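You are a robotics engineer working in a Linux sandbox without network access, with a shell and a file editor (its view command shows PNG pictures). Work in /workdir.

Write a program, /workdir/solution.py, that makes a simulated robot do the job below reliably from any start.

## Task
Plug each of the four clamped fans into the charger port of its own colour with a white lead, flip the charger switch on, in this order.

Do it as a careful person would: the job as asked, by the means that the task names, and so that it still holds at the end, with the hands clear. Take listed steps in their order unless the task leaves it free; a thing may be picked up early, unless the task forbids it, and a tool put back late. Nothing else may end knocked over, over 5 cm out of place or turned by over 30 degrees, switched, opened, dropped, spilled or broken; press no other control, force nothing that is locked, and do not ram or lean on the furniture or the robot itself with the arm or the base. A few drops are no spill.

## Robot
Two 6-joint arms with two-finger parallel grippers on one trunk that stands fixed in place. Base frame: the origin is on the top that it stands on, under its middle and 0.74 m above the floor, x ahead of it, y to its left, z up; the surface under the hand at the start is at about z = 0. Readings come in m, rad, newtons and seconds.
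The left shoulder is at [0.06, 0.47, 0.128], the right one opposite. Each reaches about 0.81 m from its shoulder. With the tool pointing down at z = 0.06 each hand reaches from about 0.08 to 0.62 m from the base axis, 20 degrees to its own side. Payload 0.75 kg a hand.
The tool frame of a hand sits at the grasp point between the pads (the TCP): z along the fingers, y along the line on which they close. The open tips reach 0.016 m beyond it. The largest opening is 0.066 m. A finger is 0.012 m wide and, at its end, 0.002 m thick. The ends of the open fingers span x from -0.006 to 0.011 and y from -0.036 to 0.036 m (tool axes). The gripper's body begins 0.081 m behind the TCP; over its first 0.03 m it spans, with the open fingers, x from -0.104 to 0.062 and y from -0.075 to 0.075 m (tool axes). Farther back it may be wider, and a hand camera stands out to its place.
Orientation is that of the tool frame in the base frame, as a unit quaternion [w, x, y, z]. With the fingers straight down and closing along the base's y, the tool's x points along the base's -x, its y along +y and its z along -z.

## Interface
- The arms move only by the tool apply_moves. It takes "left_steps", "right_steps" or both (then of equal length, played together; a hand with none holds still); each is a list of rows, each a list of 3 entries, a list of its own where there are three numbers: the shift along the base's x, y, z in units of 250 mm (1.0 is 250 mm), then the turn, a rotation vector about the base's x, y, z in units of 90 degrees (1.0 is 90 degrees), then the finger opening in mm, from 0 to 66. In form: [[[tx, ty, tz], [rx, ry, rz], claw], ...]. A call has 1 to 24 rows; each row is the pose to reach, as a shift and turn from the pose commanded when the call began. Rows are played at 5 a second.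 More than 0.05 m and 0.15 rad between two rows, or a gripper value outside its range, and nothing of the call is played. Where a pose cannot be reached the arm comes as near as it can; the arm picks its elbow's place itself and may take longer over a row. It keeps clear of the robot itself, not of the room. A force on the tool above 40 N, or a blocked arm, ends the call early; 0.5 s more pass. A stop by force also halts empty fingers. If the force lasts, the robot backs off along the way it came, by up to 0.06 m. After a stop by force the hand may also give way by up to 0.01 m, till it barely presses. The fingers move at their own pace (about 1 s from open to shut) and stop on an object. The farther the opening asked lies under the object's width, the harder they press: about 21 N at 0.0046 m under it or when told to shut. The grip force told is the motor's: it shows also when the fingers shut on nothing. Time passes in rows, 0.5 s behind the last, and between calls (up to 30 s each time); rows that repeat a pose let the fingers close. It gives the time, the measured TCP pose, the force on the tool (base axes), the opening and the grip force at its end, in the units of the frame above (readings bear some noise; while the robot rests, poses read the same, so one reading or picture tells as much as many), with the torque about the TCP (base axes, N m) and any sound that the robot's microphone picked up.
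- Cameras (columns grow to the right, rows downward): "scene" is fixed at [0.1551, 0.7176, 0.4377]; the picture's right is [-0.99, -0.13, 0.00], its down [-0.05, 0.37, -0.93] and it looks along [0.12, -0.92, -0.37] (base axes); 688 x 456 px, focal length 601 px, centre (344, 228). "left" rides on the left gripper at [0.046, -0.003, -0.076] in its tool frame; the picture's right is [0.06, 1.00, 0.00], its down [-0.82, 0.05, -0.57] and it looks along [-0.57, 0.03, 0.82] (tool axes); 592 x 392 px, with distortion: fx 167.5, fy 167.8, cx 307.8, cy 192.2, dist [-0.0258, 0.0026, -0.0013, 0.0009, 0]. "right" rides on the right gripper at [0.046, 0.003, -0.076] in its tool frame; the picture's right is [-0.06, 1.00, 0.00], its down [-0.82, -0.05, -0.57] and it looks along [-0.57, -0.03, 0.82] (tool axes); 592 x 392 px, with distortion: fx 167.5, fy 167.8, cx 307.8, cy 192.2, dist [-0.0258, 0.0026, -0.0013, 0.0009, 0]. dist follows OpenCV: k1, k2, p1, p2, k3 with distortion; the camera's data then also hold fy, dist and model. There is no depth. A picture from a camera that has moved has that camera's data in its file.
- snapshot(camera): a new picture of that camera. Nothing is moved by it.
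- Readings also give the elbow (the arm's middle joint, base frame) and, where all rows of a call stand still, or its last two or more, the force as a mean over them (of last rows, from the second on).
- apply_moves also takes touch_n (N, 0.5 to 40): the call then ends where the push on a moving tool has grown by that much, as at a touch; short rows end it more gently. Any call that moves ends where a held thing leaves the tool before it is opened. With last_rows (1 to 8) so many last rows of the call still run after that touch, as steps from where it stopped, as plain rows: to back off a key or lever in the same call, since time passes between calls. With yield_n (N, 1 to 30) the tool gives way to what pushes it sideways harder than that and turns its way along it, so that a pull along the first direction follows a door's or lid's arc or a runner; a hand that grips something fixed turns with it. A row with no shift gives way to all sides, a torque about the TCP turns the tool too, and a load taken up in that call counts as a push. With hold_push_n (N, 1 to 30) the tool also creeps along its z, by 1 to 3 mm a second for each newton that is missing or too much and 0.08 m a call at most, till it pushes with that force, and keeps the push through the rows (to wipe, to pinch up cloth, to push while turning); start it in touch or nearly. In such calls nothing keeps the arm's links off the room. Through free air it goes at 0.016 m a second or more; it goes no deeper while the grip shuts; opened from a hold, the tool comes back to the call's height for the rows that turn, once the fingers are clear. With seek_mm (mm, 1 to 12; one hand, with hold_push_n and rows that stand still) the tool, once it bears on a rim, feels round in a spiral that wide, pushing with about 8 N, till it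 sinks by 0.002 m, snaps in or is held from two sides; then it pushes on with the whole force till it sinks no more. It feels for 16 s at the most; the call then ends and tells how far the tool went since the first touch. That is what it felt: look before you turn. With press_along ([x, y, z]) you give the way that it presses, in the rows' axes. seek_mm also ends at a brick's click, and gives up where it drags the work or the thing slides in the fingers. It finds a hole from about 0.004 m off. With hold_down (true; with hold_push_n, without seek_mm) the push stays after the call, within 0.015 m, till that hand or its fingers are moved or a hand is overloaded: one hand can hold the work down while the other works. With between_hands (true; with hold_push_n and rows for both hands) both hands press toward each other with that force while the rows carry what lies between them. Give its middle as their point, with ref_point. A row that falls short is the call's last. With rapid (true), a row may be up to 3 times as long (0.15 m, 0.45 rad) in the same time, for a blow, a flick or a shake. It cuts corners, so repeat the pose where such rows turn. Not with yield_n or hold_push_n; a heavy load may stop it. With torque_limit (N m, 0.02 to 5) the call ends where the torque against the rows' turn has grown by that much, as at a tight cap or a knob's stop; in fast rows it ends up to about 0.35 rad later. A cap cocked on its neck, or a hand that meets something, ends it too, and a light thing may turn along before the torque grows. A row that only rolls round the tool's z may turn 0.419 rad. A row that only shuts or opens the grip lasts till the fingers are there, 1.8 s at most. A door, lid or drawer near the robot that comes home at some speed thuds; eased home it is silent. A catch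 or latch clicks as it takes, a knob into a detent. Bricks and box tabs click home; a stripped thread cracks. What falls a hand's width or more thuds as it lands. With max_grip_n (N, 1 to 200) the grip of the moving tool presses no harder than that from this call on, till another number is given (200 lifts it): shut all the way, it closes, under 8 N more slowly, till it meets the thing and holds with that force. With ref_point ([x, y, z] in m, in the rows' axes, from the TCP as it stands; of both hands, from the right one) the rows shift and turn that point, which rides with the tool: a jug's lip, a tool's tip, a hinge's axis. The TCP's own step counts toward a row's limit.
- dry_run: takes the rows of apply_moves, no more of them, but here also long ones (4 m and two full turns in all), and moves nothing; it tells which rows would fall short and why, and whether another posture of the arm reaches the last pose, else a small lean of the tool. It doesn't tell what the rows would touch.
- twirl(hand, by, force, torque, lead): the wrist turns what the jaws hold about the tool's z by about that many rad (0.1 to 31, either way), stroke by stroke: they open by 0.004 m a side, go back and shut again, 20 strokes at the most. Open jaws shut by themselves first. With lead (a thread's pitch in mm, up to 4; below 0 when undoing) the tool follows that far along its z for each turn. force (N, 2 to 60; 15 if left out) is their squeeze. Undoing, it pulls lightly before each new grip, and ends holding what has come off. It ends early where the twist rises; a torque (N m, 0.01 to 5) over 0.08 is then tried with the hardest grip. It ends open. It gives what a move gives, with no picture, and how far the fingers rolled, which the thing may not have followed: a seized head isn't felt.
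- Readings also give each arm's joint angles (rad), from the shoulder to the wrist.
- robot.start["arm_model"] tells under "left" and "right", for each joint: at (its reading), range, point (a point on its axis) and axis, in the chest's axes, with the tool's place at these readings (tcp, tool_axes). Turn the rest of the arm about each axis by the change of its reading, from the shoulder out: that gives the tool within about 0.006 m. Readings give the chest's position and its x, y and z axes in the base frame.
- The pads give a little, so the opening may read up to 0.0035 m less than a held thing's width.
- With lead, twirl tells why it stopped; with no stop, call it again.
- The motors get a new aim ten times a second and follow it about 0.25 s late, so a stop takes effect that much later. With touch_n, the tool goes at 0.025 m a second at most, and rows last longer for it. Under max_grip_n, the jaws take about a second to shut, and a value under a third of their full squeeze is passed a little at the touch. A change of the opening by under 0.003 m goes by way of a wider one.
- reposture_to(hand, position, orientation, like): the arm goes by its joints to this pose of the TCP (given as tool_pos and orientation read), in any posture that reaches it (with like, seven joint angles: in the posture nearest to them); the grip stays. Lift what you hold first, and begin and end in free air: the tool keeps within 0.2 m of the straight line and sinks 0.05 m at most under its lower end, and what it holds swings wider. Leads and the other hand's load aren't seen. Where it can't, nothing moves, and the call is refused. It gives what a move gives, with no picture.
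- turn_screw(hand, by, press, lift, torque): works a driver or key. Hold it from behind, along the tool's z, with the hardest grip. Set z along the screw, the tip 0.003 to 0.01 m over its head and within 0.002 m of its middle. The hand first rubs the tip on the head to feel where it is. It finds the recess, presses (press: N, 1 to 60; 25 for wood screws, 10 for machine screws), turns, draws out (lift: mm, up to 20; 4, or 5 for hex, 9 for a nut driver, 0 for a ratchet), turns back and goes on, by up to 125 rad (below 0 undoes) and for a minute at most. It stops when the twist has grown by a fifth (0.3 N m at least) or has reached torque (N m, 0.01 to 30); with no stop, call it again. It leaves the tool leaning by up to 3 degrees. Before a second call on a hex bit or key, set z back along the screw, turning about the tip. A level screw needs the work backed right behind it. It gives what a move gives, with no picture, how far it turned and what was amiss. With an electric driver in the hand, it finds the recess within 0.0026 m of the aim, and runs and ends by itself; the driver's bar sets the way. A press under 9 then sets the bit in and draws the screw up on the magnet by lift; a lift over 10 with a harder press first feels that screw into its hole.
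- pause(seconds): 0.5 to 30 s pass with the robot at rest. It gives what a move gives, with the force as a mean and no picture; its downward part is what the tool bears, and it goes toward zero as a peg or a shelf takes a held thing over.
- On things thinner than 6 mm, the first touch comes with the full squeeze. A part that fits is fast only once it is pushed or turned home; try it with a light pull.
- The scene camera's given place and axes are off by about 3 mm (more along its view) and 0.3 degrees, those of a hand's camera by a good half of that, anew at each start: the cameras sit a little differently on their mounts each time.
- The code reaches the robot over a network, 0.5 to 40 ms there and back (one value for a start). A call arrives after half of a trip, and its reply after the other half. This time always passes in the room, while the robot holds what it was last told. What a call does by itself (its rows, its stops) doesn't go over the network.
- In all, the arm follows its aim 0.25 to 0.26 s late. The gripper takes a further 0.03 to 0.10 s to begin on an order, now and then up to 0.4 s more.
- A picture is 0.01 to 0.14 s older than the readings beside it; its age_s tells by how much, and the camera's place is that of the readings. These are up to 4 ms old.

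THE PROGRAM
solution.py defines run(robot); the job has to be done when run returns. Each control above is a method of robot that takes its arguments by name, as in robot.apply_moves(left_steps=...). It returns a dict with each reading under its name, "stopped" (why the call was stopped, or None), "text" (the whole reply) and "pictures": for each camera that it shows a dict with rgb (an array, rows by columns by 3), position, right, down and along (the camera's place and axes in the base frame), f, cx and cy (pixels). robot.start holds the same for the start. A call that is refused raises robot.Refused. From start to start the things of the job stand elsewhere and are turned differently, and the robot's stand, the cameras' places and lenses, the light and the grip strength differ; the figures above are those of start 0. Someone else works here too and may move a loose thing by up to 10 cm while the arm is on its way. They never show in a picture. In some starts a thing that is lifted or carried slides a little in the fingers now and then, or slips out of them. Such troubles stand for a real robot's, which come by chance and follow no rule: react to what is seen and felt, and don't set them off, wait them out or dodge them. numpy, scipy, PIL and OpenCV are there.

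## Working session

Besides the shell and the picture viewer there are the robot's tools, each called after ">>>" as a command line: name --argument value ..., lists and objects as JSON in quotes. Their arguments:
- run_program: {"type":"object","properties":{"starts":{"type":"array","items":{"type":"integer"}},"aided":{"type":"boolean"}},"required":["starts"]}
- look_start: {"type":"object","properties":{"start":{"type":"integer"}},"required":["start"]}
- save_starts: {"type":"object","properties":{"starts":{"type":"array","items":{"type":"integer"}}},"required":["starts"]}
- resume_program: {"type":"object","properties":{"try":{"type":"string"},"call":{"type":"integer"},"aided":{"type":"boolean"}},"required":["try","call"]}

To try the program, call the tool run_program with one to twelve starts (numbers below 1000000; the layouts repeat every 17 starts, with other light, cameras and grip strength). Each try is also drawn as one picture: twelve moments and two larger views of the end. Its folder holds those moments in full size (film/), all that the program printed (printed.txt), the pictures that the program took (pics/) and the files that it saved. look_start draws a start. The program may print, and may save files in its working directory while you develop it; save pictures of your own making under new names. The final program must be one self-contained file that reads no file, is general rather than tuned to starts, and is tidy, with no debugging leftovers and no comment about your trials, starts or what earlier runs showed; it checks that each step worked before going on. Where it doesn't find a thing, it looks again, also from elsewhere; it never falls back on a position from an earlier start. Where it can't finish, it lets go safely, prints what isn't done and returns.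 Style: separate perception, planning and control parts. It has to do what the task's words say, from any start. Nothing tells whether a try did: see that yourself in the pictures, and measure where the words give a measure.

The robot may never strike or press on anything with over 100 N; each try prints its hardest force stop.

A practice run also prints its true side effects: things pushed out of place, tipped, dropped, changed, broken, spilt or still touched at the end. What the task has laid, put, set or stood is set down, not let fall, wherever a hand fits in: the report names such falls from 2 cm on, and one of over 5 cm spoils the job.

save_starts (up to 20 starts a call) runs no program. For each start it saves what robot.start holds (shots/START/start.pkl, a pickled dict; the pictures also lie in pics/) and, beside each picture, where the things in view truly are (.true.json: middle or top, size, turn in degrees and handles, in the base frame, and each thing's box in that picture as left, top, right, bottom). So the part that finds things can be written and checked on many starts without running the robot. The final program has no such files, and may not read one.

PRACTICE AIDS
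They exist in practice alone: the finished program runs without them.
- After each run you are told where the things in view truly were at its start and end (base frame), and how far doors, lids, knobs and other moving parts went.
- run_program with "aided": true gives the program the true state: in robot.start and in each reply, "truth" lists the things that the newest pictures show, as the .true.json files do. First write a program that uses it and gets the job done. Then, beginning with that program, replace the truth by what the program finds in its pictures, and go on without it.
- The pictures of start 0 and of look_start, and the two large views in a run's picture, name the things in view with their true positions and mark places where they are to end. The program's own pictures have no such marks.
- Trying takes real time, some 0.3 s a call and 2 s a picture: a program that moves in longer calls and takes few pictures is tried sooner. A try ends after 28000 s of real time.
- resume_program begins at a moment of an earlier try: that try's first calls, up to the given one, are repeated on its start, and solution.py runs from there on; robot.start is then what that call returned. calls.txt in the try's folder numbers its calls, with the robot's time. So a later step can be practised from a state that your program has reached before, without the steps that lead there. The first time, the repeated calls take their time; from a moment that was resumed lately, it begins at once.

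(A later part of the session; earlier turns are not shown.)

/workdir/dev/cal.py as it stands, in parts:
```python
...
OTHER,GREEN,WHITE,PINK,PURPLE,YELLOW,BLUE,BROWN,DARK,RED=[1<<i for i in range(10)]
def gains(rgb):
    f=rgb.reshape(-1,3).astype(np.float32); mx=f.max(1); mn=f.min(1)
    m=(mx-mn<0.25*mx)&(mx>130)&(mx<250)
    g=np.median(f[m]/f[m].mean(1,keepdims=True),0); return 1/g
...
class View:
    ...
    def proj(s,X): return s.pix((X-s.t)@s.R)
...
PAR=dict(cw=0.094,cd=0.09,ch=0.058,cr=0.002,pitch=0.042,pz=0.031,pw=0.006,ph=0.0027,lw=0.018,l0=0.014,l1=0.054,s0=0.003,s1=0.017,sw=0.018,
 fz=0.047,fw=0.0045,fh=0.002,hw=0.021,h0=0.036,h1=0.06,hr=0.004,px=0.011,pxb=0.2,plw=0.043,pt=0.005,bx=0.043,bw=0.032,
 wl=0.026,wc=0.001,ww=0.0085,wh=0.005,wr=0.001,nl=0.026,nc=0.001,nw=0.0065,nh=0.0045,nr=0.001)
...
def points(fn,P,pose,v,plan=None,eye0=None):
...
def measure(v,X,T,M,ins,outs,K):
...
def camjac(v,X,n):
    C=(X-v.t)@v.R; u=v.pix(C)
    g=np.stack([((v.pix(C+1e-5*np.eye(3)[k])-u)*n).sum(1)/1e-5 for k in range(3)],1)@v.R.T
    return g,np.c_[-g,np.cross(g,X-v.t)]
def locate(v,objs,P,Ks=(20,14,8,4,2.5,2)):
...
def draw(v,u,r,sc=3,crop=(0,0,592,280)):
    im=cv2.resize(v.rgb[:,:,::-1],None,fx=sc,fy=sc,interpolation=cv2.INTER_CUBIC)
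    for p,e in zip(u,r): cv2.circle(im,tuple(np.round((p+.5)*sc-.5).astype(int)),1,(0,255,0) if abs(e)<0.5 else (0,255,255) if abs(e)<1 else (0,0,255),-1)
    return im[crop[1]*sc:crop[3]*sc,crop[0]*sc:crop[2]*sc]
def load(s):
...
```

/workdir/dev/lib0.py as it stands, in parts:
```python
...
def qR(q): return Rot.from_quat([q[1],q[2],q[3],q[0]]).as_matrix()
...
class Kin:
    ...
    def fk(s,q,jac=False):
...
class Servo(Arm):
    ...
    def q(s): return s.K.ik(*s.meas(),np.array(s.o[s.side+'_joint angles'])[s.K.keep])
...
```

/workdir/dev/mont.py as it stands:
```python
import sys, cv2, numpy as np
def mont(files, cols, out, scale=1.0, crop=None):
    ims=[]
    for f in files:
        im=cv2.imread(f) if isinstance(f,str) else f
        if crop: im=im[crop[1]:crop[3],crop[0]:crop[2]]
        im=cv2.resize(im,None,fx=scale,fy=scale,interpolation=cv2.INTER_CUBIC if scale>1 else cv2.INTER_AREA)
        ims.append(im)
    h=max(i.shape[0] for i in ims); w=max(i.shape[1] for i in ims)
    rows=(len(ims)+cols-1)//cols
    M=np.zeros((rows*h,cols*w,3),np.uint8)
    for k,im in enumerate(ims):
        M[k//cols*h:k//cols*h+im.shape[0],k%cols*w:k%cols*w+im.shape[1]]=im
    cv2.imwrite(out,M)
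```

View /workdir/view/a.png

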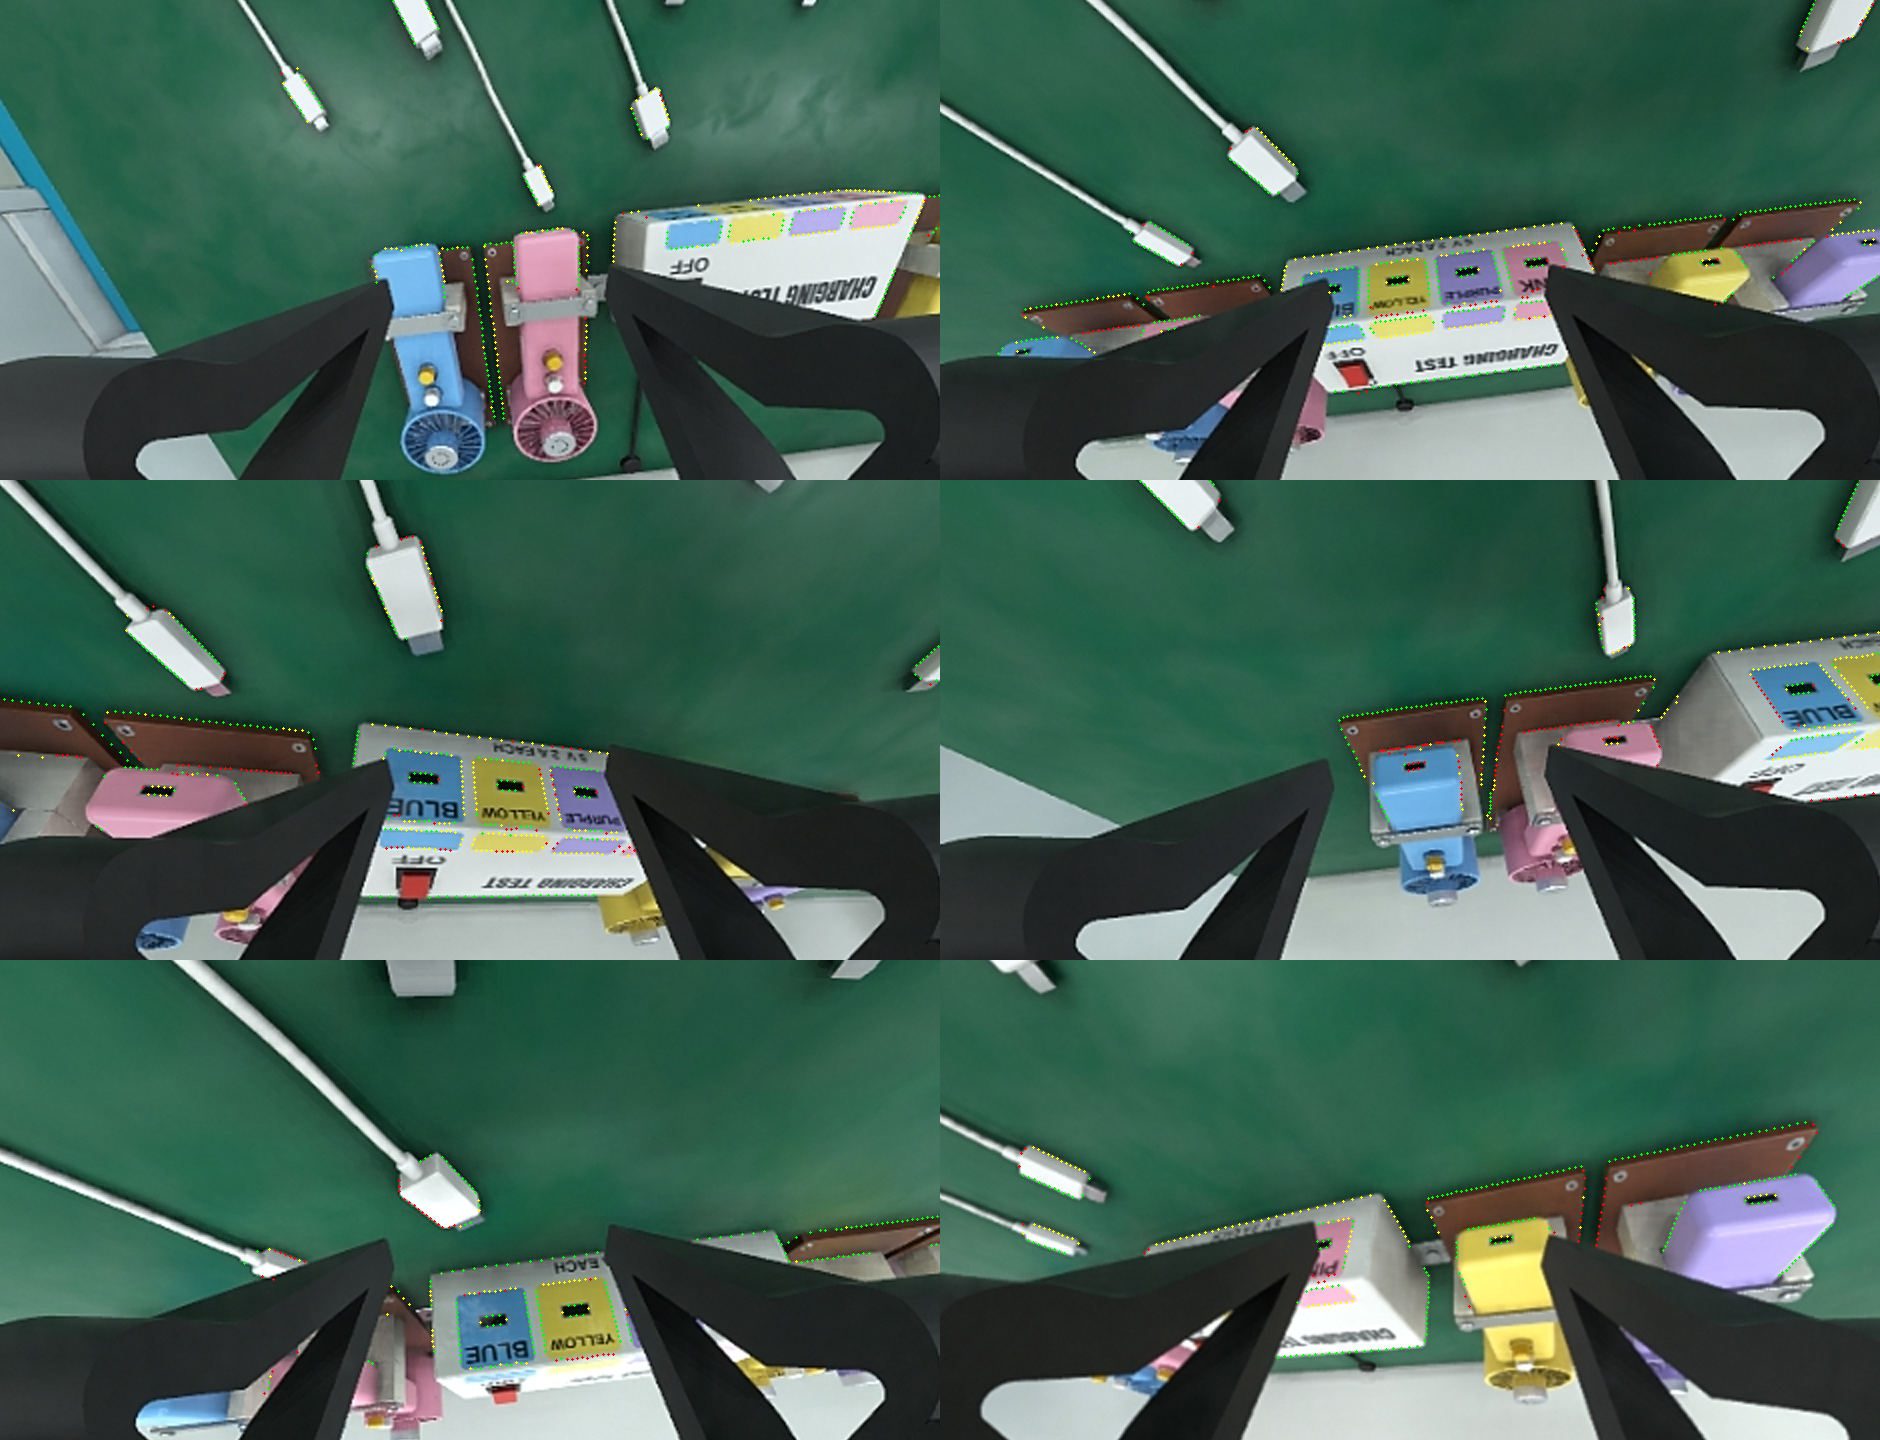

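```bash
cd /workdir; cat > dev/ba.py <<'E'
from cal import *
P=dict(PAR); keys=list(P)
DATA=[]
for s in (0,1,7,12,13):
    V,objs,st=load(s)
    if s==7: objs=[o for o in objs if np.linalg.norm(o[1][:2]-[0.363,0.039])>0.005]
    for v in V: locate(v,objs,P)
    DATA.append((V,objs,[o[1].copy() for o in objs]))
nP=len(keys)
def dep(f):
    ks=[]
    class D(dict):
        def __getitem__(s,k): ks.append(k); return dict.__getitem__(s,k)
    f(D(P),np.array([-0.2,0,0.2])); return sorted(set(ks))
for K in (4,3,2.5,2,2,1.5,1.5):
    HP=np.zeros((nP,nP)); bP=np.zeros(nP); back=[]; allr=[]
    for V,objs,o0 in DATA:
        N=nP+3*len(objs)+6*len(V); H=np.zeros((N,N)); b=np.zeros(N)
        for vi,v in enumerate(V):
            cv=nP+3*len(objs)+6*vi
            for oi,(f,pose) in enumerate(objs):
                S=points(f,P,pose,v)
                if not S: continue
                X,T,M,ins,outs,plan,eye0=S
                u,n,ok=measure(v,X,T,M,ins,outs,K)
                if ok.sum()<3: continue
                X,u,n=X[ok],u[ok],n[ok]; r=((u-v.proj(X))*n).sum(1); g,Jc=camjac(v,X,n); allr.append(r)
                Jo=np.c_[g[:,:2],np.cross(X-[*pose[:2],0],g)[:,2]]
                ks=dep(f); Js=[]
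                for k in ks:
                    Q=dict(P); Q[k]+=1e-7; S2=points(f,Q,pose,v,plan,eye0); Js.append(((S2[0][ok]-X)*g).sum(1)/1e-7)
                J=np.c_[np.array(Js).T,Jo,Jc]; ix=np.r_[[keys.index(k) for k in ks],nP+3*oi+np.arange(3),cv+np.arange(6)]
                c=max(0.3,K/6); w=1/(1+(r/c)**2)**1/0.6**2
                H[np.ix_(ix,ix)]+=(J.T*w)@J; b[ix]+=(J.T*w)@r
            ix=cv+np.arange(6); H[ix,ix]+=1/np.r_[[0.02]*3,[0.1]*3]**2
        for oi,(f,pose) in enumerate(objs):
            ix=nP+3*oi+np.arange(3); W=1/np.array([0.0001,0.0001,0.005] if oi>=5 else [0.02,0.02,0.05])**2
            H[ix,ix]+=W; b[ix]+=W*(o0[oi]-pose)
        A=np.linalg.solve(H[nP:,nP:],np.c_[H[nP:,:nP],b[nP:]])
        HP+=H[:nP,:nP]-H[:nP,nP:]@A[:,:nP]; bP+=b[:nP]-H[:nP,nP:]@A[:,-1]; back.append(A)
    HP+=np.eye(nP)/0.0005**2
    dP=np.linalg.solve(HP,bP)
    for k,d in zip(keys,dP): P[k]+=d
    for (V,objs,o0),A in zip(DATA,back):
        d=A[:,-1]-A[:,:nP]@dP
        for oi,(f,pose) in enumerate(objs): pose+=d[3*oi:3*oi+3]
        for vi,v in enumerate(V):
            e=d[3*len(objs)+6*vi:][:6]; v.t=v.t+e[:3]; v.R=Rot.from_rotvec(e[3:]).as_matrix()@v.R
    r=np.concatenate(allr); print(K,len(r),np.median(np.abs(r)))
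print({k:round(float(x)*1000,2) for k,x in P.items()})
for V,objs,o0 in DATA:
    print([(round(p[0]*1000,1),round(p[1]*1000,1),round(np.degrees(p[2]),2)) for p in [list(map(float,o[1])) for o in objs[:5]]].__repr__().replace('np.float64',''))
    print('  plug res',np.array([(o[1]-a)*[1000,1000,57.3] for o,a in zip(objs[5:],o0[5:])]).std(0).round(2))
pickle.dump((P,[([(v.side,v.R,v.t,v.R0,v.t0,v.o) for v in V],[o[1] for o in objs]) for V,objs,o0 in DATA]),open('dev/ba.pkl','wb'))
ims=[]
for si,k in ((0,3),(1,4),(2,6),(3,9),(4,20),(3,15)):
    V,objs,_=DATA[si]; u,r=locate(V[k],objs,P,(2,)); ims.append(draw(V[k],u,r,2,(60,40,530,240)))
mont(ims,2,'view/a.png')
E
time python3 dev/ba.py
```

```text
4 64555 0.4535789632969503
3 64046 0.1970496555586475
2.5 63709 0.1503692575961985
2 63225 0.1385302162532122
2 63224 0.1350926415807187
1.5 62465 0.13104725807801781
1.5 62473 0.13060035291761826
{'cw': 95.15, 'cd': 90.4, 'ch': 59.58, 'cr': 2.96, 'pitch': 42.0, 'pz': 32.42, 'pw': 6.55, 'ph': 2.79, 'lw': 17.98, 'l0': 16.39, 'l1': 55.61, 's0': 1.63, 's1': 17.95, 'sw': 17.93, 'fz': 48.89, 'fw': 4.79, 'fh': 1.71, 'hw': 21.26, 'h0': 36.92, 'h1': 61.41, 'hr': 5.39, 'px': 12.28, 'pxb': 199.26, 'plw': 41.78, 'pt': 5.8, 'bx': 40.2, 'bw': 32.0, 'wl': 25.91, 'wc': -1.21, 'ww': 8.48, 'wh': 4.85, 'wr': 1.13, 'nl': 25.97, 'nc': -0.29, 'nw': 6.48, 'nh': 4.36, 'nr': 1.18}
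[(447.9, -80.1, (0.05)), (447.5, 175.2, (-0.05)), (447.6, 80.1, (0.12)), (447.8, -240.1, (0.03)), (447.9, -335.3, (0.09))]
  plug res [0.08 0.09 0.1 ]
[(447.6, -130.0, (-0.04)), (447.7, 124.9, (-0.19)), (447.6, 30.0, (-0.02)), (447.3, -290.1, (-0.08)), (447.2, -385.4, (0.02))]
  plug res [0.13 0.11 0.2 ]
[(397.7, -30.2, (0.05)), (397.2, 224.9, (-0.08)), (397.4, 129.9, (0.13)), (397.5, -190.2, (0.22)), (397.6, -285.1, (0.25))]
  plug res [0.11 0.13 0.16]
[(447.6, -80.3, (-0.07)), (447.8, 174.8, (-0.22)), (447.6, 79.7, (0.0)), (447.1, -240.2, (0.09)), (446.9, -335.1, (0.15))]
  plug res [0.1  0.08 0.19]
[(447.7, -179.8, (-0.01)), (447.6, 75.2, (-0.14)), (447.6, -19.8, (0.06)), (447.5, -339.8, (-0.02)), (447.4, -434.9, (0.16))]
  plug res [0.1  0.22 0.11]
real	1m50.792s
user	1m15.677s
sys	0m35.272s
```

```bash
cd /workdir
cat > dev/an2.py <<'E'
import sys; sys.path.insert(0,'/workdir/dev')
from lib0 import *
P,D=pickle.load(open('dev/ba.pkl','rb'))
for s,(V,objs) in zip((0,1,7,12,13),D):
    st=pickle.load(open(f'runs/005_start{s}/start.pkl','rb'))
    for side in ('right','left'):
        K=Kin(st['arm_model'][side],np.array(st['chest position']))
        E=[];TT=[]
        for sd,R,t,R0,t0,o in V:
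            if sd!=side: continue
            p=np.array(o[side+'_tool_pos']); Rt=qR(o[side+'_orientation'])
            dR=R@R0.T; ptrue=t+dR@(p-t0); q=np.array(o[side+'_joint angles'])[K.keep]
            _,_,J=K.fk(q,True); e=np.r_[ptrue-p,Rot.from_matrix(dR).as_rotvec()]
            dq=np.linalg.solve(J,e); E.append(e);TT.append(dq)
            if s in (0,) or (s==12 and side=='right'): print(s,side[0],q.round(2),(e[:3]*1000).round(1),np.degrees(e[3:]).round(1),'dq',(dq*1000).round(0))
        E=np.array(E);TT=np.array(TT)
        print(s,side,'mean',(E.mean(0)*[1e3,1e3,1e3,57.3,57.3,57.3]).round(1),'sd',(E.std(0)*[1e3,1e3,1e3,57.3,57.3,57.3]).round(1),'dq',(TT.mean(0)*1000).round(0),(TT.std(0)*1000).round(1))
E
python3 dev/an2.py
```

```text
0 r [0.7  0.3  1.27 0.   1.58 0.7 ] [-5.4  4.9  2.6] [ 3.5 -1.  -2.2] dq [ -0. -43.  54.  36. -65.  39.]
0 r [0.42 0.36 1.18 0.08 1.76 0.42] [-3.3  2.9  1. ] [ 2.7 -1.9 -2.4] dq [ -7. -48.  67.  35. -71.  31.]
0 r [ 0.99  0.19  1.59 -0.31  1.2   1.07] [-9.4  6.5  2.8] [ 4.3 -0.  -1.6] dq [ 11. -35.  38.  30. -55.  52.]
0 r [ 1.02  0.36  1.5  -0.42  1.08  1.18] [-10.1   5.7   2.3] [ 4.5  0.3 -1.4] dq [ 10. -36.  47.  28. -60.  55.]
0 r [ 0.87  0.28  1.77 -0.3   0.74  0.7 ] [-8.   4.7  4.5] [ 4.4  0.1 -2.1] dq [  6. -35.  44.  28. -60.  49.]
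0 r [ 0.82  0.16  1.96 -0.62  0.9   1.51] [-10.2   6.4  -0.3] [ 4.5 -0.3 -1.5] dq [ 11. -33.  39.  28. -51.  55.]
0 r [ 0.52 -0.1   2.25 -0.46  0.6   0.85] [-7.8  3.9  3.8] [ 4.3 -1.2 -1.8] dq [  3. -43.  41.  28. -48.  43.]
0 r [ 0.15 -0.19  2.31  0.33  0.67 -0.68] [-1.4 -4.7  5.8] [ 2.2 -2.  -3.6] dq [-23. -42.  36.  42. -38.   9.]
0 r [ 0.74 -0.02  2.34 -0.89  0.51  1.45] [-11.7   5.    0.4] [ 4.7  0.5 -1.3] dq [  9. -36.  39.  25. -49.  52.]
0 r [ 1.01  0.3   1.92 -0.81  0.73  1.57] [-12.9   5.1  -0.1] [ 4.6  1.5 -1.3] dq [ 12. -30.  37.  32. -51.  54.]
0 r [ 1.1   0.49  1.61 -0.73  0.88  1.53] [-12.5   5.1   0.1] [ 4.5  1.3 -1.1] dq [ 12. -30.  42.  24. -55.  62.]
0 r [ 1.    0.34  1.87 -0.54  0.99  1.82] [-11.1   6.8  -1. ] [ 4.4  0.1 -1.8] dq [ 13. -28.  36.  32. -55.  54.]
0 r [ 1.04  0.68  1.23 -0.43  1.05  1.23] [-10.3   5.9   2. ] [ 4.5  0.5 -1.5] dq [  9. -38.  60.  25. -70.  61.]
0 r [ 1.    0.6   1.43 -0.44  0.95  1.23] [-10.2   6.    2. ] [ 4.4  0.3 -1.7] dq [ 10. -35.  53.  24. -66.  60.]
0 r [ 0.9   0.39  1.77 -0.48  0.78  1.2 ] [-10.    5.7   2. ] [ 4.5  0.1 -1.9] dq [  9. -33.  46.  24. -61.  58.]
0 r [ 0.72  0.17  2.05 -0.46  0.66  1.04] [-8.5  5.1  2.7] [ 4.4 -0.6 -2. ] dq [  7. -36.  44.  24. -58.  53.]
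0 r [ 0.47  0.01  2.24 -0.37  0.54  0.75] [-6.5  3.2  4. ] [ 3.9 -1.6 -2.4] dq [  0. -41.  44.  25. -54.  46.]
0 right mean [-8.8  4.6  2.   4.1 -0.2 -1.9] sd [3.  2.5 1.8 0.7 1.  0.6] dq [  5. -37.  45.  29. -57.  49.] [ 8.8  5.1  8.4  5.1  8.2 12.7]
0 l [0.71 0.31 1.32 0.01 1.49 0.71] [ 1.9 -0.  -2.1] [ 0.4 -1.5  0.8] dq [  7.  -5.  15. -22. -25.  22.]
0 l [ 1.    0.22  1.54 -0.3   1.22  1.07] [ 1.9 -2.5  1. ] [-0.5 -1.6  0.4] dq [  8.  -2.   6. -24. -20.  26.]
0 l [ 1.03  0.39  1.44 -0.4   1.11  1.17] [ 1.6 -3.4  1.8] [-0.7 -1.4  0.1] dq [  7.  -1.   2. -22. -18.  23.]
0 l [ 0.95  0.39  1.54 -0.31  0.86  0.76] [ 1.5 -4.9  1.1] [-0.6 -1.2  0.1] dq [  8.   5.  -5. -23. -16.  24.]
0 l [ 0.97  0.39  1.62 -0.58  1.08  1.57] [ 1.3 -4.2  1.7] [-0.7 -1.4 -0.2] dq [  8.   0.   1. -22. -14.  25.]
0 l [ 0.89  0.21  1.85 -0.55  0.83  1.21] [ 1.9 -4.6  1.5] [-0.6 -1.3 -0.3] dq [  8.   2.  -0. -27. -17.  27.]
0 l [0.66 0.01 2.07 0.   0.65 0.04] [ 2.3 -4.2  0.1] [ 0.  -1.2  0.1] dq [ 13.   7.  -4. -30. -18.  32.]
0 l [ 1.03  0.31  1.85 -0.76  0.78  1.52] [ 0.5 -6.   2. ] [-1.  -1.  -0.5] dq [  8.   2.  -3. -24. -14.  25.]
0 l [ 1.15  0.65  1.31 -0.66  1.    1.46] [-0.3 -5.7  2.8] [-1.  -1.3 -0.2] dq [  9.   1.  -3. -24. -13.  26.]
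0 l [ 1.05  0.47  1.66 -0.32  0.69  0.74] [ 0.4 -6.5  1. ] [-0.6 -1.  -0.1] dq [ 10.   8. -11. -23. -10.  25.]
0 l [ 0.98  0.47  1.52 -0.44  0.93  1.2 ] [ 1.1 -4.6  1.4] [-0.6 -1.2 -0.1] dq [  8.   2.  -2. -21. -14.  23.]
0 l [ 0.84  0.29  1.86 -0.45  0.77  1.12] [ 1.6 -4.5  0.9] [-0.5 -1.2 -0.2] dq [  9.   3.  -1. -24. -15.  26.]
0 left mean [ 1.3 -4.3  1.1 -0.5 -1.3 -0. ] sd [0.7 1.7 1.2 0.4 0.2 0.3] dq [  9.   2.  -1. -24. -16.  25.] [1.7 3.5 6.1 2.3 3.6 2.6]
1 right mean [ 3.9 -8.2 -0.3 -2.   2.7  0.1] sd [3.3 4.1 2.4 1.4 1.  1.2] dq [-25.  22. -39.  43.  68. -73.] [ 8.1 11.9 13.7 13.5 10.6 16.9]
1 left mean [-1.7 -3.4  2.6  1.  -2.4 -0.8] sd [1.  1.9 1.3 0.4 0.2 0.5] dq [ 23.  -0.   2. -55.  -0.  29.] [1.5 2.1 3.3 4.4 3.6 3.7]
7 right mean [-1.6  6.2  1.8 -1.  -1.7  1.7] sd [1.2 1.8 1.  0.3 0.3 0.4] dq [ 24.   7.  -9. -40.   4.  10.] [3.3 4.2 5.1 4.9 4.7 7.1]
7 left mean [ 0.7 -3.9  2.1  1.4 -2.2 -3.2] sd [1.1 2.3 1.4 0.3 0.2 0.4] dq [ 19.   1.   1. -50.  -7. -12.] [1.  2.  2.8 1.7 2.5 2.1]
12 r [ 0.7   0.3   1.26 -0.    1.59  0.71] [ 0.9 -1.   0.5] [-0.5  0.8 -1.8] dq [ -4.  12. -19.   2.  23.  27.]
12 r [0.42 0.37 1.16 0.07 1.76 0.44] [ 0.1 -0.5  1. ] [-0.6  0.7 -1.8] dq [ -1.  10. -17.   1.  20.  33.]
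12 r [ 0.99  0.2   1.58 -0.31  1.21  1.08] [ 0.4 -1.4 -0.4] [-0.1  0.3 -2.1] dq [-1.  7. -9. -2. 17. 32.]
12 r [ 1.02  0.37  1.5  -0.42  1.09  1.18] [ 0.3 -1.9 -0.5] [ 0.   0.1 -2.1] dq [ 0.  5. -7. -4. 17. 35.]
12 r [ 0.87  0.29  1.76 -0.32  0.76  0.71] [-0.1 -2.3 -0.5] [-0.   0.5 -2.2] dq [-0.  2. -4. -5. 16. 39.]
12 r [ 0.82  0.17  1.96 -0.63  0.91  1.52] [ 0.9 -2.   0.6] [ 0.1  0.2 -2.2] dq [ -4.   7. -13.   8.  22.  21.]
12 r [ 0.54 -0.11  2.25 -0.48  0.61  0.87] [-0.4 -1.7 -0.2] [ 0.4  0.4 -2.1] dq [ 1.  3. -5. -3. 17. 38.]
12 r [ 0.15 -0.19  2.31  0.33  0.67 -0.68] [-1.7  0.1  0.6] [ 0.6  0.8 -1.8] dq [ 2. -4. -0. -6.  9. 42.]
12 r [ 0.74 -0.02  2.34 -0.9   0.52  1.48] [ 1.2 -2.4  0.1] [ 0.4  0.1 -2.1] dq [-2.  4. -6.  5. 16. 27.]
12 r [ 1.01  0.3   1.93 -0.82  0.73  1.58] [ 1.3 -2.9 -0.1] [ 0.3 -0.1 -2.2] dq [-1.  4. -5. -2. 18. 34.]
12 r [ 1.1   0.49  1.61 -0.74  0.88  1.54] [ 1.3 -2.9 -0.6] [ 0.3 -0.  -2.2] dq [-2.  4. -5. -0. 18. 32.]
12 r [ 1.    0.36  1.86 -0.54  1.    1.82] [ 0.7 -2.   0.4] [-0.  -0.3 -2.1] dq [-2.  4. -6. -0. 16. 32.]
12 r [ 1.04  0.67  1.24 -0.44  1.04  1.24] [ 0.7 -2.5 -0.4] [-0.   0.2 -2.2] dq [-1.  5. -9. -2. 20. 33.]
12 r [ 1.01  0.6   1.43 -0.46  0.95  1.24] [ 1.  -2.2 -0.2] [-0.1  0.1 -2.2] dq [ -2.   6. -10.  -1.  20.  31.]
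12 r [ 0.9   0.4   1.77 -0.49  0.78  1.22] [ 0.6 -2.8 -0.1] [-0.1  0.2 -2.3] dq [-2.  3. -6. -1. 19. 34.]
12 r [ 0.72  0.17  2.04 -0.47  0.67  1.05] [ 0.3 -2.3 -0. ] [ 0.1  0.4 -2.1] dq [-2.  3. -7.  2. 18. 30.]
12 r [ 0.48  0.01  2.24 -0.39  0.55  0.77] [-0.2 -1.9 -0.1] [ 0.3  0.5 -2.1] dq [-2.  3. -6.  1. 17. 32.]
12 right mean [ 0.4 -1.9  0.   0.1  0.3 -2.1] sd [0.7 0.8 0.4 0.3 0.3 0.1] dq [-1.  5. -8. -0. 18. 32.] [1.4 3.2 4.6 3.4 3.1 4.7]
12 left mean [-3.1 -7.5  1.1  1.2 -2.6 -3.1] sd [1.3 2.4 1.  0.3 0.3 0.5] dq [ 30.   0.   7. -59. -18.   5.] [1.9 3.9 4.4 4.1 3.9 4.3]
13 right mean [-4.3  2.3  2.6  0.9  0.   0.7] sd [1.5 1.4 0.9 0.4 0.7 0.3] dq [  3. -18.  11.  24.  -9. -22.] [5.4 4.4 3.9 4.7 2.6 4.2]
13 left mean [ 2.7 -3.5  1.4  4.9 -3.4 -4.4] sd [2.3 2.3 2.5 0.4 0.9 0.7] dq [ 26.  35. -51. -82.  50. -54.] [ 9.   5.8 11.8 14.5  7.7 19.7]
```

```bash
cd /workdir; cat > dev/an3.py <<'E'
import sys; sys.path.insert(0,'/workdir/dev')
from lib0 import *
P,D=pickle.load(open('dev/ba.pkl','rb'))
def sk(v): return np.array([[0,-v[2],v[1]],[v[2],0,-v[0]],[-v[1],v[0],0]])
SETS=[]
for s,(V,objs) in zip((0,1,7,12,13),D):
    st=pickle.load(open(f'runs/005_start{s}/start.pkl','rb'))
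    for side in ('right','left'):
        K=Kin(st['arm_model'][side],np.array(st['chest position'])); rows=[]; qp=np.array(st[side+'_joint angles'])[K.keep]
        for sd,R,t,R0,t0,o in V:
            if sd!=side: continue
            p=np.array(o[side+'_tool_pos']); Rt=qR(o[side+'_orientation'])
            dR=R@R0.T; ptrue=t+dR@(p-t0); q=np.array(o[side+'_joint angles'])[K.keep]
            _,_,J=K.fk(q,True); e=np.r_[ptrue-p,Rot.from_matrix(dR).as_rotvec()]
            g=J[2]  # lever of a weight at the tcp
            wr=(J[:3]+sk(Rt[:,2]*0.2)@J[3:])[2]
            B=dict(joint=J,tool=np.block([[Rt,0*Rt],[0*Rt,Rt]]),toolp=np.vstack([Rt,0*Rt]),base=np.block([[np.eye(3),-sk(p-K.pt[1])],[0*Rt,np.eye(3)]]),
              grav=np.c_[J[:,1:5]*g[1:5],J[:,1:3]*wr[1:3]]*3,gain=J*(q-[.8,.3,1.7,-.4,.9,1.]),back=J*np.sign(q-qp),const=np.eye(6))
            qp=q; rows.append((e,B))
        SETS.append((s,side,rows))
W=np.array([1e3]*3+[200]*3)
for combo in (['const'],['joint'],['tool'],['joint','toolp'],['joint','tool'],['joint','base'],['joint','toolp','grav'],['joint','tool','grav'],['joint','toolp','gain'],['joint','toolp','back'],['joint','tool','base'],['joint','tool','base','grav'],['joint','toolp','grav','back']):
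    out=[];loo=[]
    for s,side,rows in SETS:
        A=np.array([np.hstack([B[c] for c in combo])*W[:,None] for e,B in rows]); y=np.array([e*W for e,B in rows]); n=A.shape[2]
        fit=lambda A,y: np.linalg.solve(A.reshape(-1,n).T@A.reshape(-1,n)+np.eye(n)*0.25/0.03**2,A.reshape(-1,n).T@y.ravel())
        x=fit(A,y); out.append(np.sqrt(np.mean((y-A@x)**2)))
        for i in range(len(y)):
            m=np.arange(len(y))!=i; loo.append(y[i]-A[i]@fit(A[m],y[m]))
        if combo==['joint','toolp','grav'] : print('   ',s,side,(x*1000).round(0))
    print(combo,np.round(out,2),'loo',(np.std(loo,0)*[1,1,1,.286,.286,.286]).round(2))
E
python3 dev/an3.py
```

```text
['const'] [2.59 1.16 3.83 1.44 1.21 1.4  0.79 1.51 1.5  2.41] loo [2.04 2.47 1.62 0.65 0.66 0.64]
['joint'] [1.44 0.54 1.82 0.5  0.6  0.3  0.44 0.57 0.9  1.6 ] loo [1.53 1.37 1.09 0.19 0.31 0.16]
['tool'] [2.99 1.28 4.   1.93 1.68 1.98 0.79 2.21 1.54 3.37] loo [2.25 2.17 1.78 0.94 0.9  0.67]
['joint', 'toolp'] [0.83 0.32 1.57 0.35 0.44 0.24 0.35 0.39 0.3  1.47] loo [1.3  0.78 0.95 0.15 0.28 0.15]
['joint', 'tool'] [0.82 0.29 1.46 0.27 0.31 0.2  0.28 0.35 0.3  1.46] loo [1.35 0.73 0.91 0.14 0.26 0.14]
['joint', 'base'] [0.31 0.38 1.18 0.41 0.24 0.23 0.34 0.31 0.34 1.46] loo [1.2  0.6  0.48 0.1  0.26 0.14]
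    0 right [ -0. -26.  34.  30. -56.  39.   6.  -2.  -2.   6.  27. -12. -31. -12. -16.]
    0 left [ 13.  -4.   4. -26. -12.  28.  -1.   1.   3. -10.  17. -10.   1.  10. -17.]
    1 right [-18.  39. -51.  31.  61. -57.  -5.   1.  -1.  18. -50. -14.  29.   0.  18.]
    1 left [ 19.   7.  -3. -55.   1.  23.   2.   0.  -2.  -3.   6. -11.  11.   4.  -3.]
    7 right [ 17.   3.   3. -37.   0.   2.   2.   2.  -1.   4.   4.   7.   5.  -7.   9.]
    7 left [ 19.   0.   2. -49.  -4. -14.   0.   0.   1.  -7.  13.  -2.   4.   8. -10.]
    12 right [ -4.   4.  -4.   1.  15.  31.  -0.   1.  -1.   6. -11.   6.  10.  -7.  14.]
    12 left [ 23.  -6.   9. -55. -14.  -5.   3.  -1.   0. -10.  13.  -2.   9.   5.  -5.]
    13 right [ -6.  -5.  14.  23. -20. -28.   3.   1.  -4.   7.   9.  -2.  -9.  -6.  -3.]
    13 left [ 19.  49. -15. -77.  31. -55.   0.  -2.  -6.  -4.  15.  34.   7.  13.   7.]
['joint', 'toolp', 'grav'] [0.65 0.28 1.35 0.32 0.39 0.21 0.32 0.35 0.25 1.42] loo [1.24 0.74 0.71 0.16 0.29 0.15]
['joint', 'tool', 'grav'] [0.62 0.28 1.26 0.26 0.29 0.19 0.27 0.31 0.25 1.41] loo [1.24 0.73 0.67 0.15 0.28 0.14]
['joint', 'toolp', 'gain'] [0.61 0.29 1.31 0.32 0.41 0.21 0.34 0.34 0.24 1.41] loo [1.25 0.67 0.68 0.15 0.29 0.16]
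['joint', 'toolp', 'back'] [0.79 0.3  1.5  0.33 0.42 0.23 0.34 0.36 0.29 1.45] loo [1.34 0.77 0.93 0.17 0.29 0.16]
['joint', 'tool', 'base'] [0.2  0.16 1.13 0.22 0.17 0.15 0.25 0.21 0.13 1.34] loo [1.58 0.45 0.42 0.11 0.26 0.15]
['joint', 'tool', 'base', 'grav'] [0.19 0.15 1.1  0.21 0.16 0.15 0.25 0.2  0.12 1.31] loo [1.52 0.48 0.46 0.12 0.27 0.15]
['joint', 'toolp', 'grav', 'back'] [0.62 0.27 1.3  0.31 0.38 0.2  0.32 0.32 0.23 1.4 ] loo [1.27 0.75 0.73 0.18 0.3  0.15]
```

```bash
cd /workdir
python3 - <<'E'
import sys; sys.path.insert(0,'dev')
import cv2,numpy as np,pickle
from mont import mont
ims=[]
for s,c in ((0,'right'),(0,'left')):
    p=pickle.load(open(f'shots/{s}/start.pkl','rb'))['pictures'][c]
    im=(255*(p['rgb']/255.)**0.6).astype(np.uint8)[135:335,190:440,::-1]
    im=cv2.resize(im,None,fx=3.6,fy=3.6,interpolation=cv2.INTER_CUBIC); ims.append(im)
L=pickle.load(open('runs/003_start0/log.pkl','rb'))
for i in (14,5):
    im=(255*(L[i][1]['pictures']['right']['rgb']/255.)**0.6).astype(np.uint8)[135:335,190:440,::-1]
    ims.append(cv2.resize(im,None,fx=3.6,fy=3.6,interpolation=cv2.INTER_CUBIC))
mont(ims,2,'view/a.png')
E
```

```text
(no output)
```

View /workdir/view/a.png

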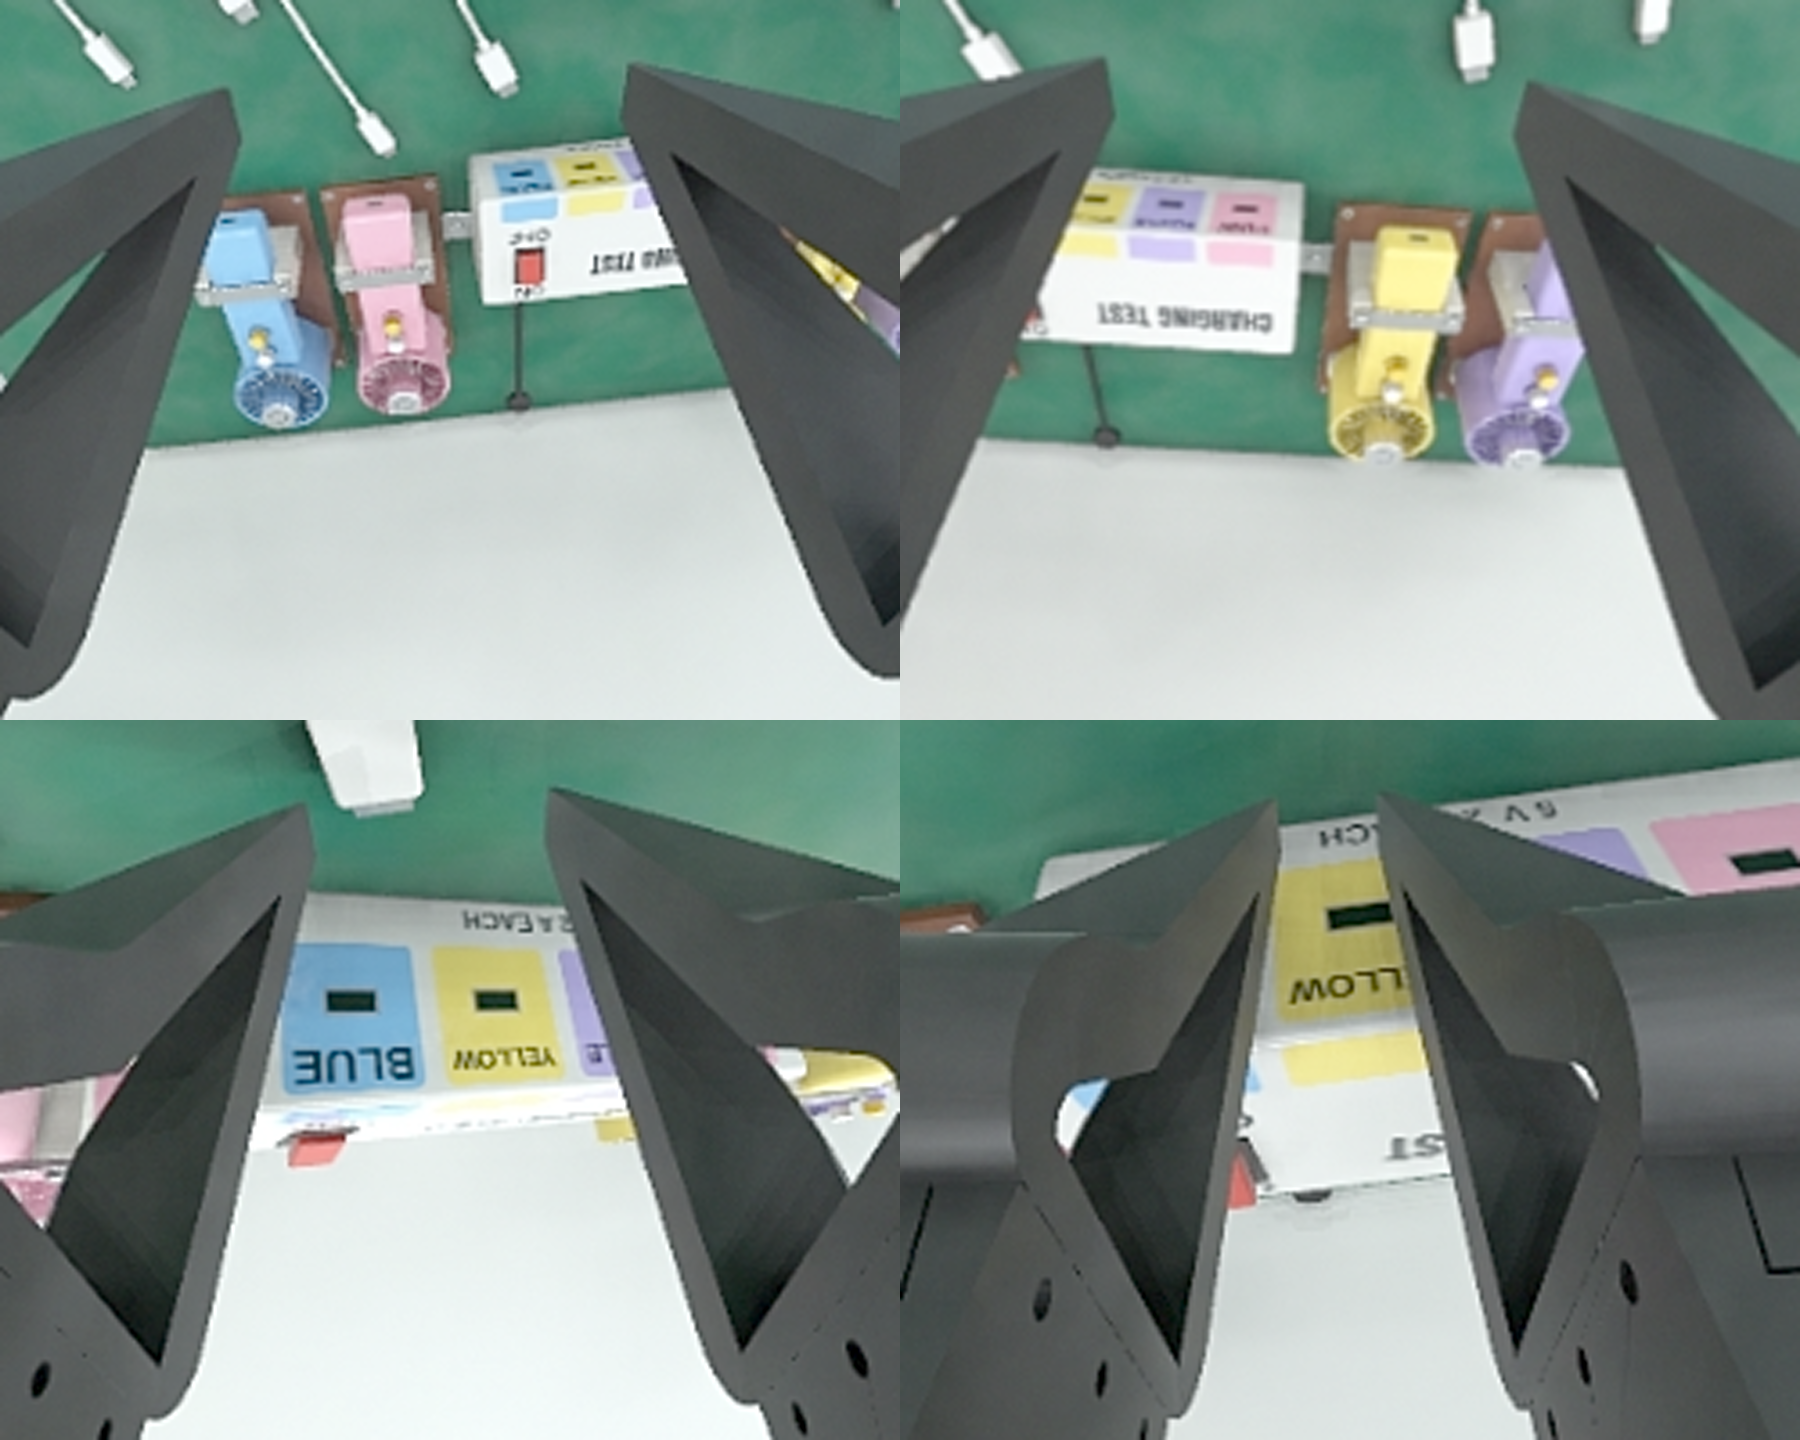

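```bash
cd /workdir; cat > dev/fing.py <<'E'
from cal import *
from scipy.optimize import least_squares
cams=[]
def addv(p,o,side,g):
    v=View(p,g); pt=np.array(o[side+'_tool_pos']); Rt=qR(o[side+'_orientation'])
    m=(v.t-pt)@Rt,Rt.T@v.R
    s=1 if side=='right' else -1
    v.w=o[side+'_width']; v.m=m
    h,sa,val=cv2.split(cv2.cvtColor(cv2.GaussianBlur(v.img,(0,0),0.6)/255,cv2.COLOR_RGB2HSV))
    v.lab[(val<0.3)&(sa<0.45)]|=OTHER
    return v
M={'left':[],'right':[]}
for s in range(17):
    st=pickle.load(open(f'shots/{s}/start.pkl','rb'))
    for side in M:
        g=gains(st['pictures'][side]['rgb']); V=[addv(st['pictures'][side],st,side,g)]
        if s in (0,1,7,12,13):
            L=pickle.load(open(f'runs/005_start{s}/log.pkl','rb'))
            V+=[addv(sn['pictures'][c],o,c,g) for o,sn,c,_ in L if c==side][::3]+[addv(sn['pictures'][c],o,c,g) for o,sn,c,_ in L if c==side][-2:]
        if s==0 and side=='right':
            L=pickle.load(open(f'runs/003_start0/log.pkl','rb')); V+=[addv(L[i][1]['pictures'][side],L[i][0],side,g) for i in (13,14,5)]
        cams.append((side,V)); M[side]+=[v.m for v in V]
NOM={}
for side in M:
    t=np.mean([m[0] for m in M[side]],0); R=Rot.from_matrix([m[1] for m in M[side]]).mean(); NOM[side]=(t,R.as_matrix())
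    print(side,t.round(5),np.std([m[0] for m in M[side]],0).round(5),R.as_rotvec().round(5))
for side,V in cams:
    for v in V: v.t,v.R=NOM[side]
v=cams[1][1][0]
def bp(v,u,y):
    d=v.R@np.r_[(np.array(u)+.5)/3.6-.5+[190,135]-v.c,1]/1 if 0 else v.R@np.r_[((np.array(u)+.5)/3.6-.5+[190,135]-v.c)/v.f,1]
    return v.t+d*(y-v.t[1])/d[1]
for u in ((229,90),(241,135),(85,620)): print(bp(v,u,-0.033))
for u in ((628,63),(622,120),(835,640)): print(bp(v,u,0.033))
x0=np.array([0.008,0.0,0.016, -0.003,0.0,0.016, -0.028,0.0,-0.04, 0.008,0.002,0.016, 0.012,0.014,-0.025])
def pts(x,w):
    A,B,C,A2,D=x.reshape(5,3); X=[];T=[];N=[]
    for s in (-1,1):
        m=np.array([1,s,1]); o=np.array([0,s*w/2,0])
        for a,b,n,k,lo in ((A,B,(0,-1,0.3),4,0.2),(B,C,(-1,-1,0),20,0.04),(A2,D,(1,0,0.3),20,0.04)):
            for f in np.linspace(lo,1-lo,k): X.append((a+(b-a)*f)*m+o); T.append((b-a)*m); N.append(np.array(n)*m)
    X,T,N=map(np.array,(X,T,N)); return X,T,N
def getM(v,X,T,N):
    Mv=np.cross(T,X-v.t); Mv/=np.linalg.norm(Mv,axis=1,keepdims=True); return Mv*np.sign((Mv*N).sum(1))[:,None]
x=x0.copy(); off=np.zeros((len(cams),6))
def setcam(v,side,o): v.t=NOM[side][0]+o[:3]; v.R=Rot.from_rotvec(o[3:]).as_matrix()@NOM[side][1]
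for K in (12,8,5,3,2,2):
    OBS=[]
    for ci,(side,V) in enumerate(cams):
        for v in V:
            setcam(v,side,off[ci]); X,T,N=pts(x,v.w)
            u,n,ok=measure(v,X,T,getM(v,X,T,N),np.full(len(X),OTHER),np.full(len(X),GREEN|WHITE|PINK|BLUE|YELLOW|PURPLE),K); OBS.append((ci,side,v,u,n,ok))
    for it in range(4):
        n_=15+6*len(cams); H=np.zeros((n_,n_)); b=np.zeros(n_); rs=[]
        for ci,side,v,u,n,ok in OBS:
            setcam(v,side,off[ci]); X=pts(x,v.w)[0]; g,Jc=camjac(v,X,n); r=((u-v.proj(X))*n).sum(1)
            Js=np.array([((pts(x+1e-6*np.eye(15)[k],v.w)[0]-X)*g).sum(1)/1e-6 for k in range(15)]).T
            J=np.c_[Js,Jc][ok]; r=r[ok]; w=1/(1+(r/max(.3,K/5))**2)/0.25; ix=np.r_[0:15,15+6*ci+np.arange(6)]; rs.append(r)
            H[np.ix_(ix,ix)]+=(J.T*w)@J; b[ix]+=(J.T*w)@r
        W=np.r_[1/np.array([5,.3,5, 5,.3,5, 5,.3,1, 5,1,1, 5,5,1])**2*1e6,np.tile(1/np.r_[[0.0015]*3,[0.003]*3]**2,len(cams))]
        d=np.linalg.solve(H+np.diag(W),b-W*np.r_[x-x0,off.ravel()]); x+=d[:15]; off+=d[15:].reshape(-1,6)
    print(K,np.median(np.abs(np.concatenate(rs))),len(np.concatenate(rs)))
print((x.reshape(5,3)*1000).round(2)); print((off.std(0)*1000).round(2)); print((off[:6]*1000).round(1))
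ims=[]
for ci,side,v,u,n,ok in [OBS[i] for i in (0,6,16,17)]:
    setcam(v,side,off[ci]); X=pts(x,v.w)[0]; r=((u-v.proj(X))*n).sum(1); ims.append(draw(v,v.proj(X),np.where(ok,r,9),3,(170,135,460,305)))
mont(ims,2,'view/a.png')
E
cd dev; sed -i 's#shots/#/workdir/shots/#; s#f.runs/#f'"'"'/workdir/runs/#g; s#view/a.png#/workdir/view/a.png#' fing.py; time python3 fing.py
```

```text
left [ 0.04654 -0.00276 -0.07553] [0.00021 0.00018 0.00017] [-0.4902  -0.46132  1.45979]
right [ 0.04636  0.00255 -0.07588] [0.0007  0.00081 0.00028] [-0.46904 -0.49774  1.57438]
[ 0.00612185 -0.033       0.0186099 ]
[-0.00244505 -0.033       0.01864023]
[-0.01550371 -0.033      -0.05191657]
[0.00753301 0.033      0.01710597]
[-0.00216591  0.033       0.01610307]
[-0.01363272  0.033      -0.05556244]
12 0.2697259891076957 7105
8 0.14207950969835736 8235
5 0.10879282030091308 7983
3 0.10494999562583865 8205
2 0.10538049524420863 8119
2 0.09985691718144576 8192
[[  7.28   0.06  16.95]
 [ -1.54  -0.03  16.73]
 [-20.07   5.12 -34.31]
 [  8.35   2.29  16.13]
 [ 16.48  20.19 -24.83]]
[1.23 1.05 1.75 1.62 0.91 1.99]
[[-1.8  1.6  2.5 -2.   0.7  3. ]
 [ 1.2 -0.4 -1.5 -2.1  0.8  1.1]
 [ 1.7  1.1 -1.4 -3.9  0.5 -3.3]
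 [ 1.2  1.1 -0.2  0.4 -0.6 -0.3]
 [-1.5 -0.3 -0.5 -2.3 -1.3  1.4]
 [-0.5  1.5  2.3  1.1 -1.3  0.9]]
real	1m9.897s
user	0m38.412s
sys	0m29.821s
```

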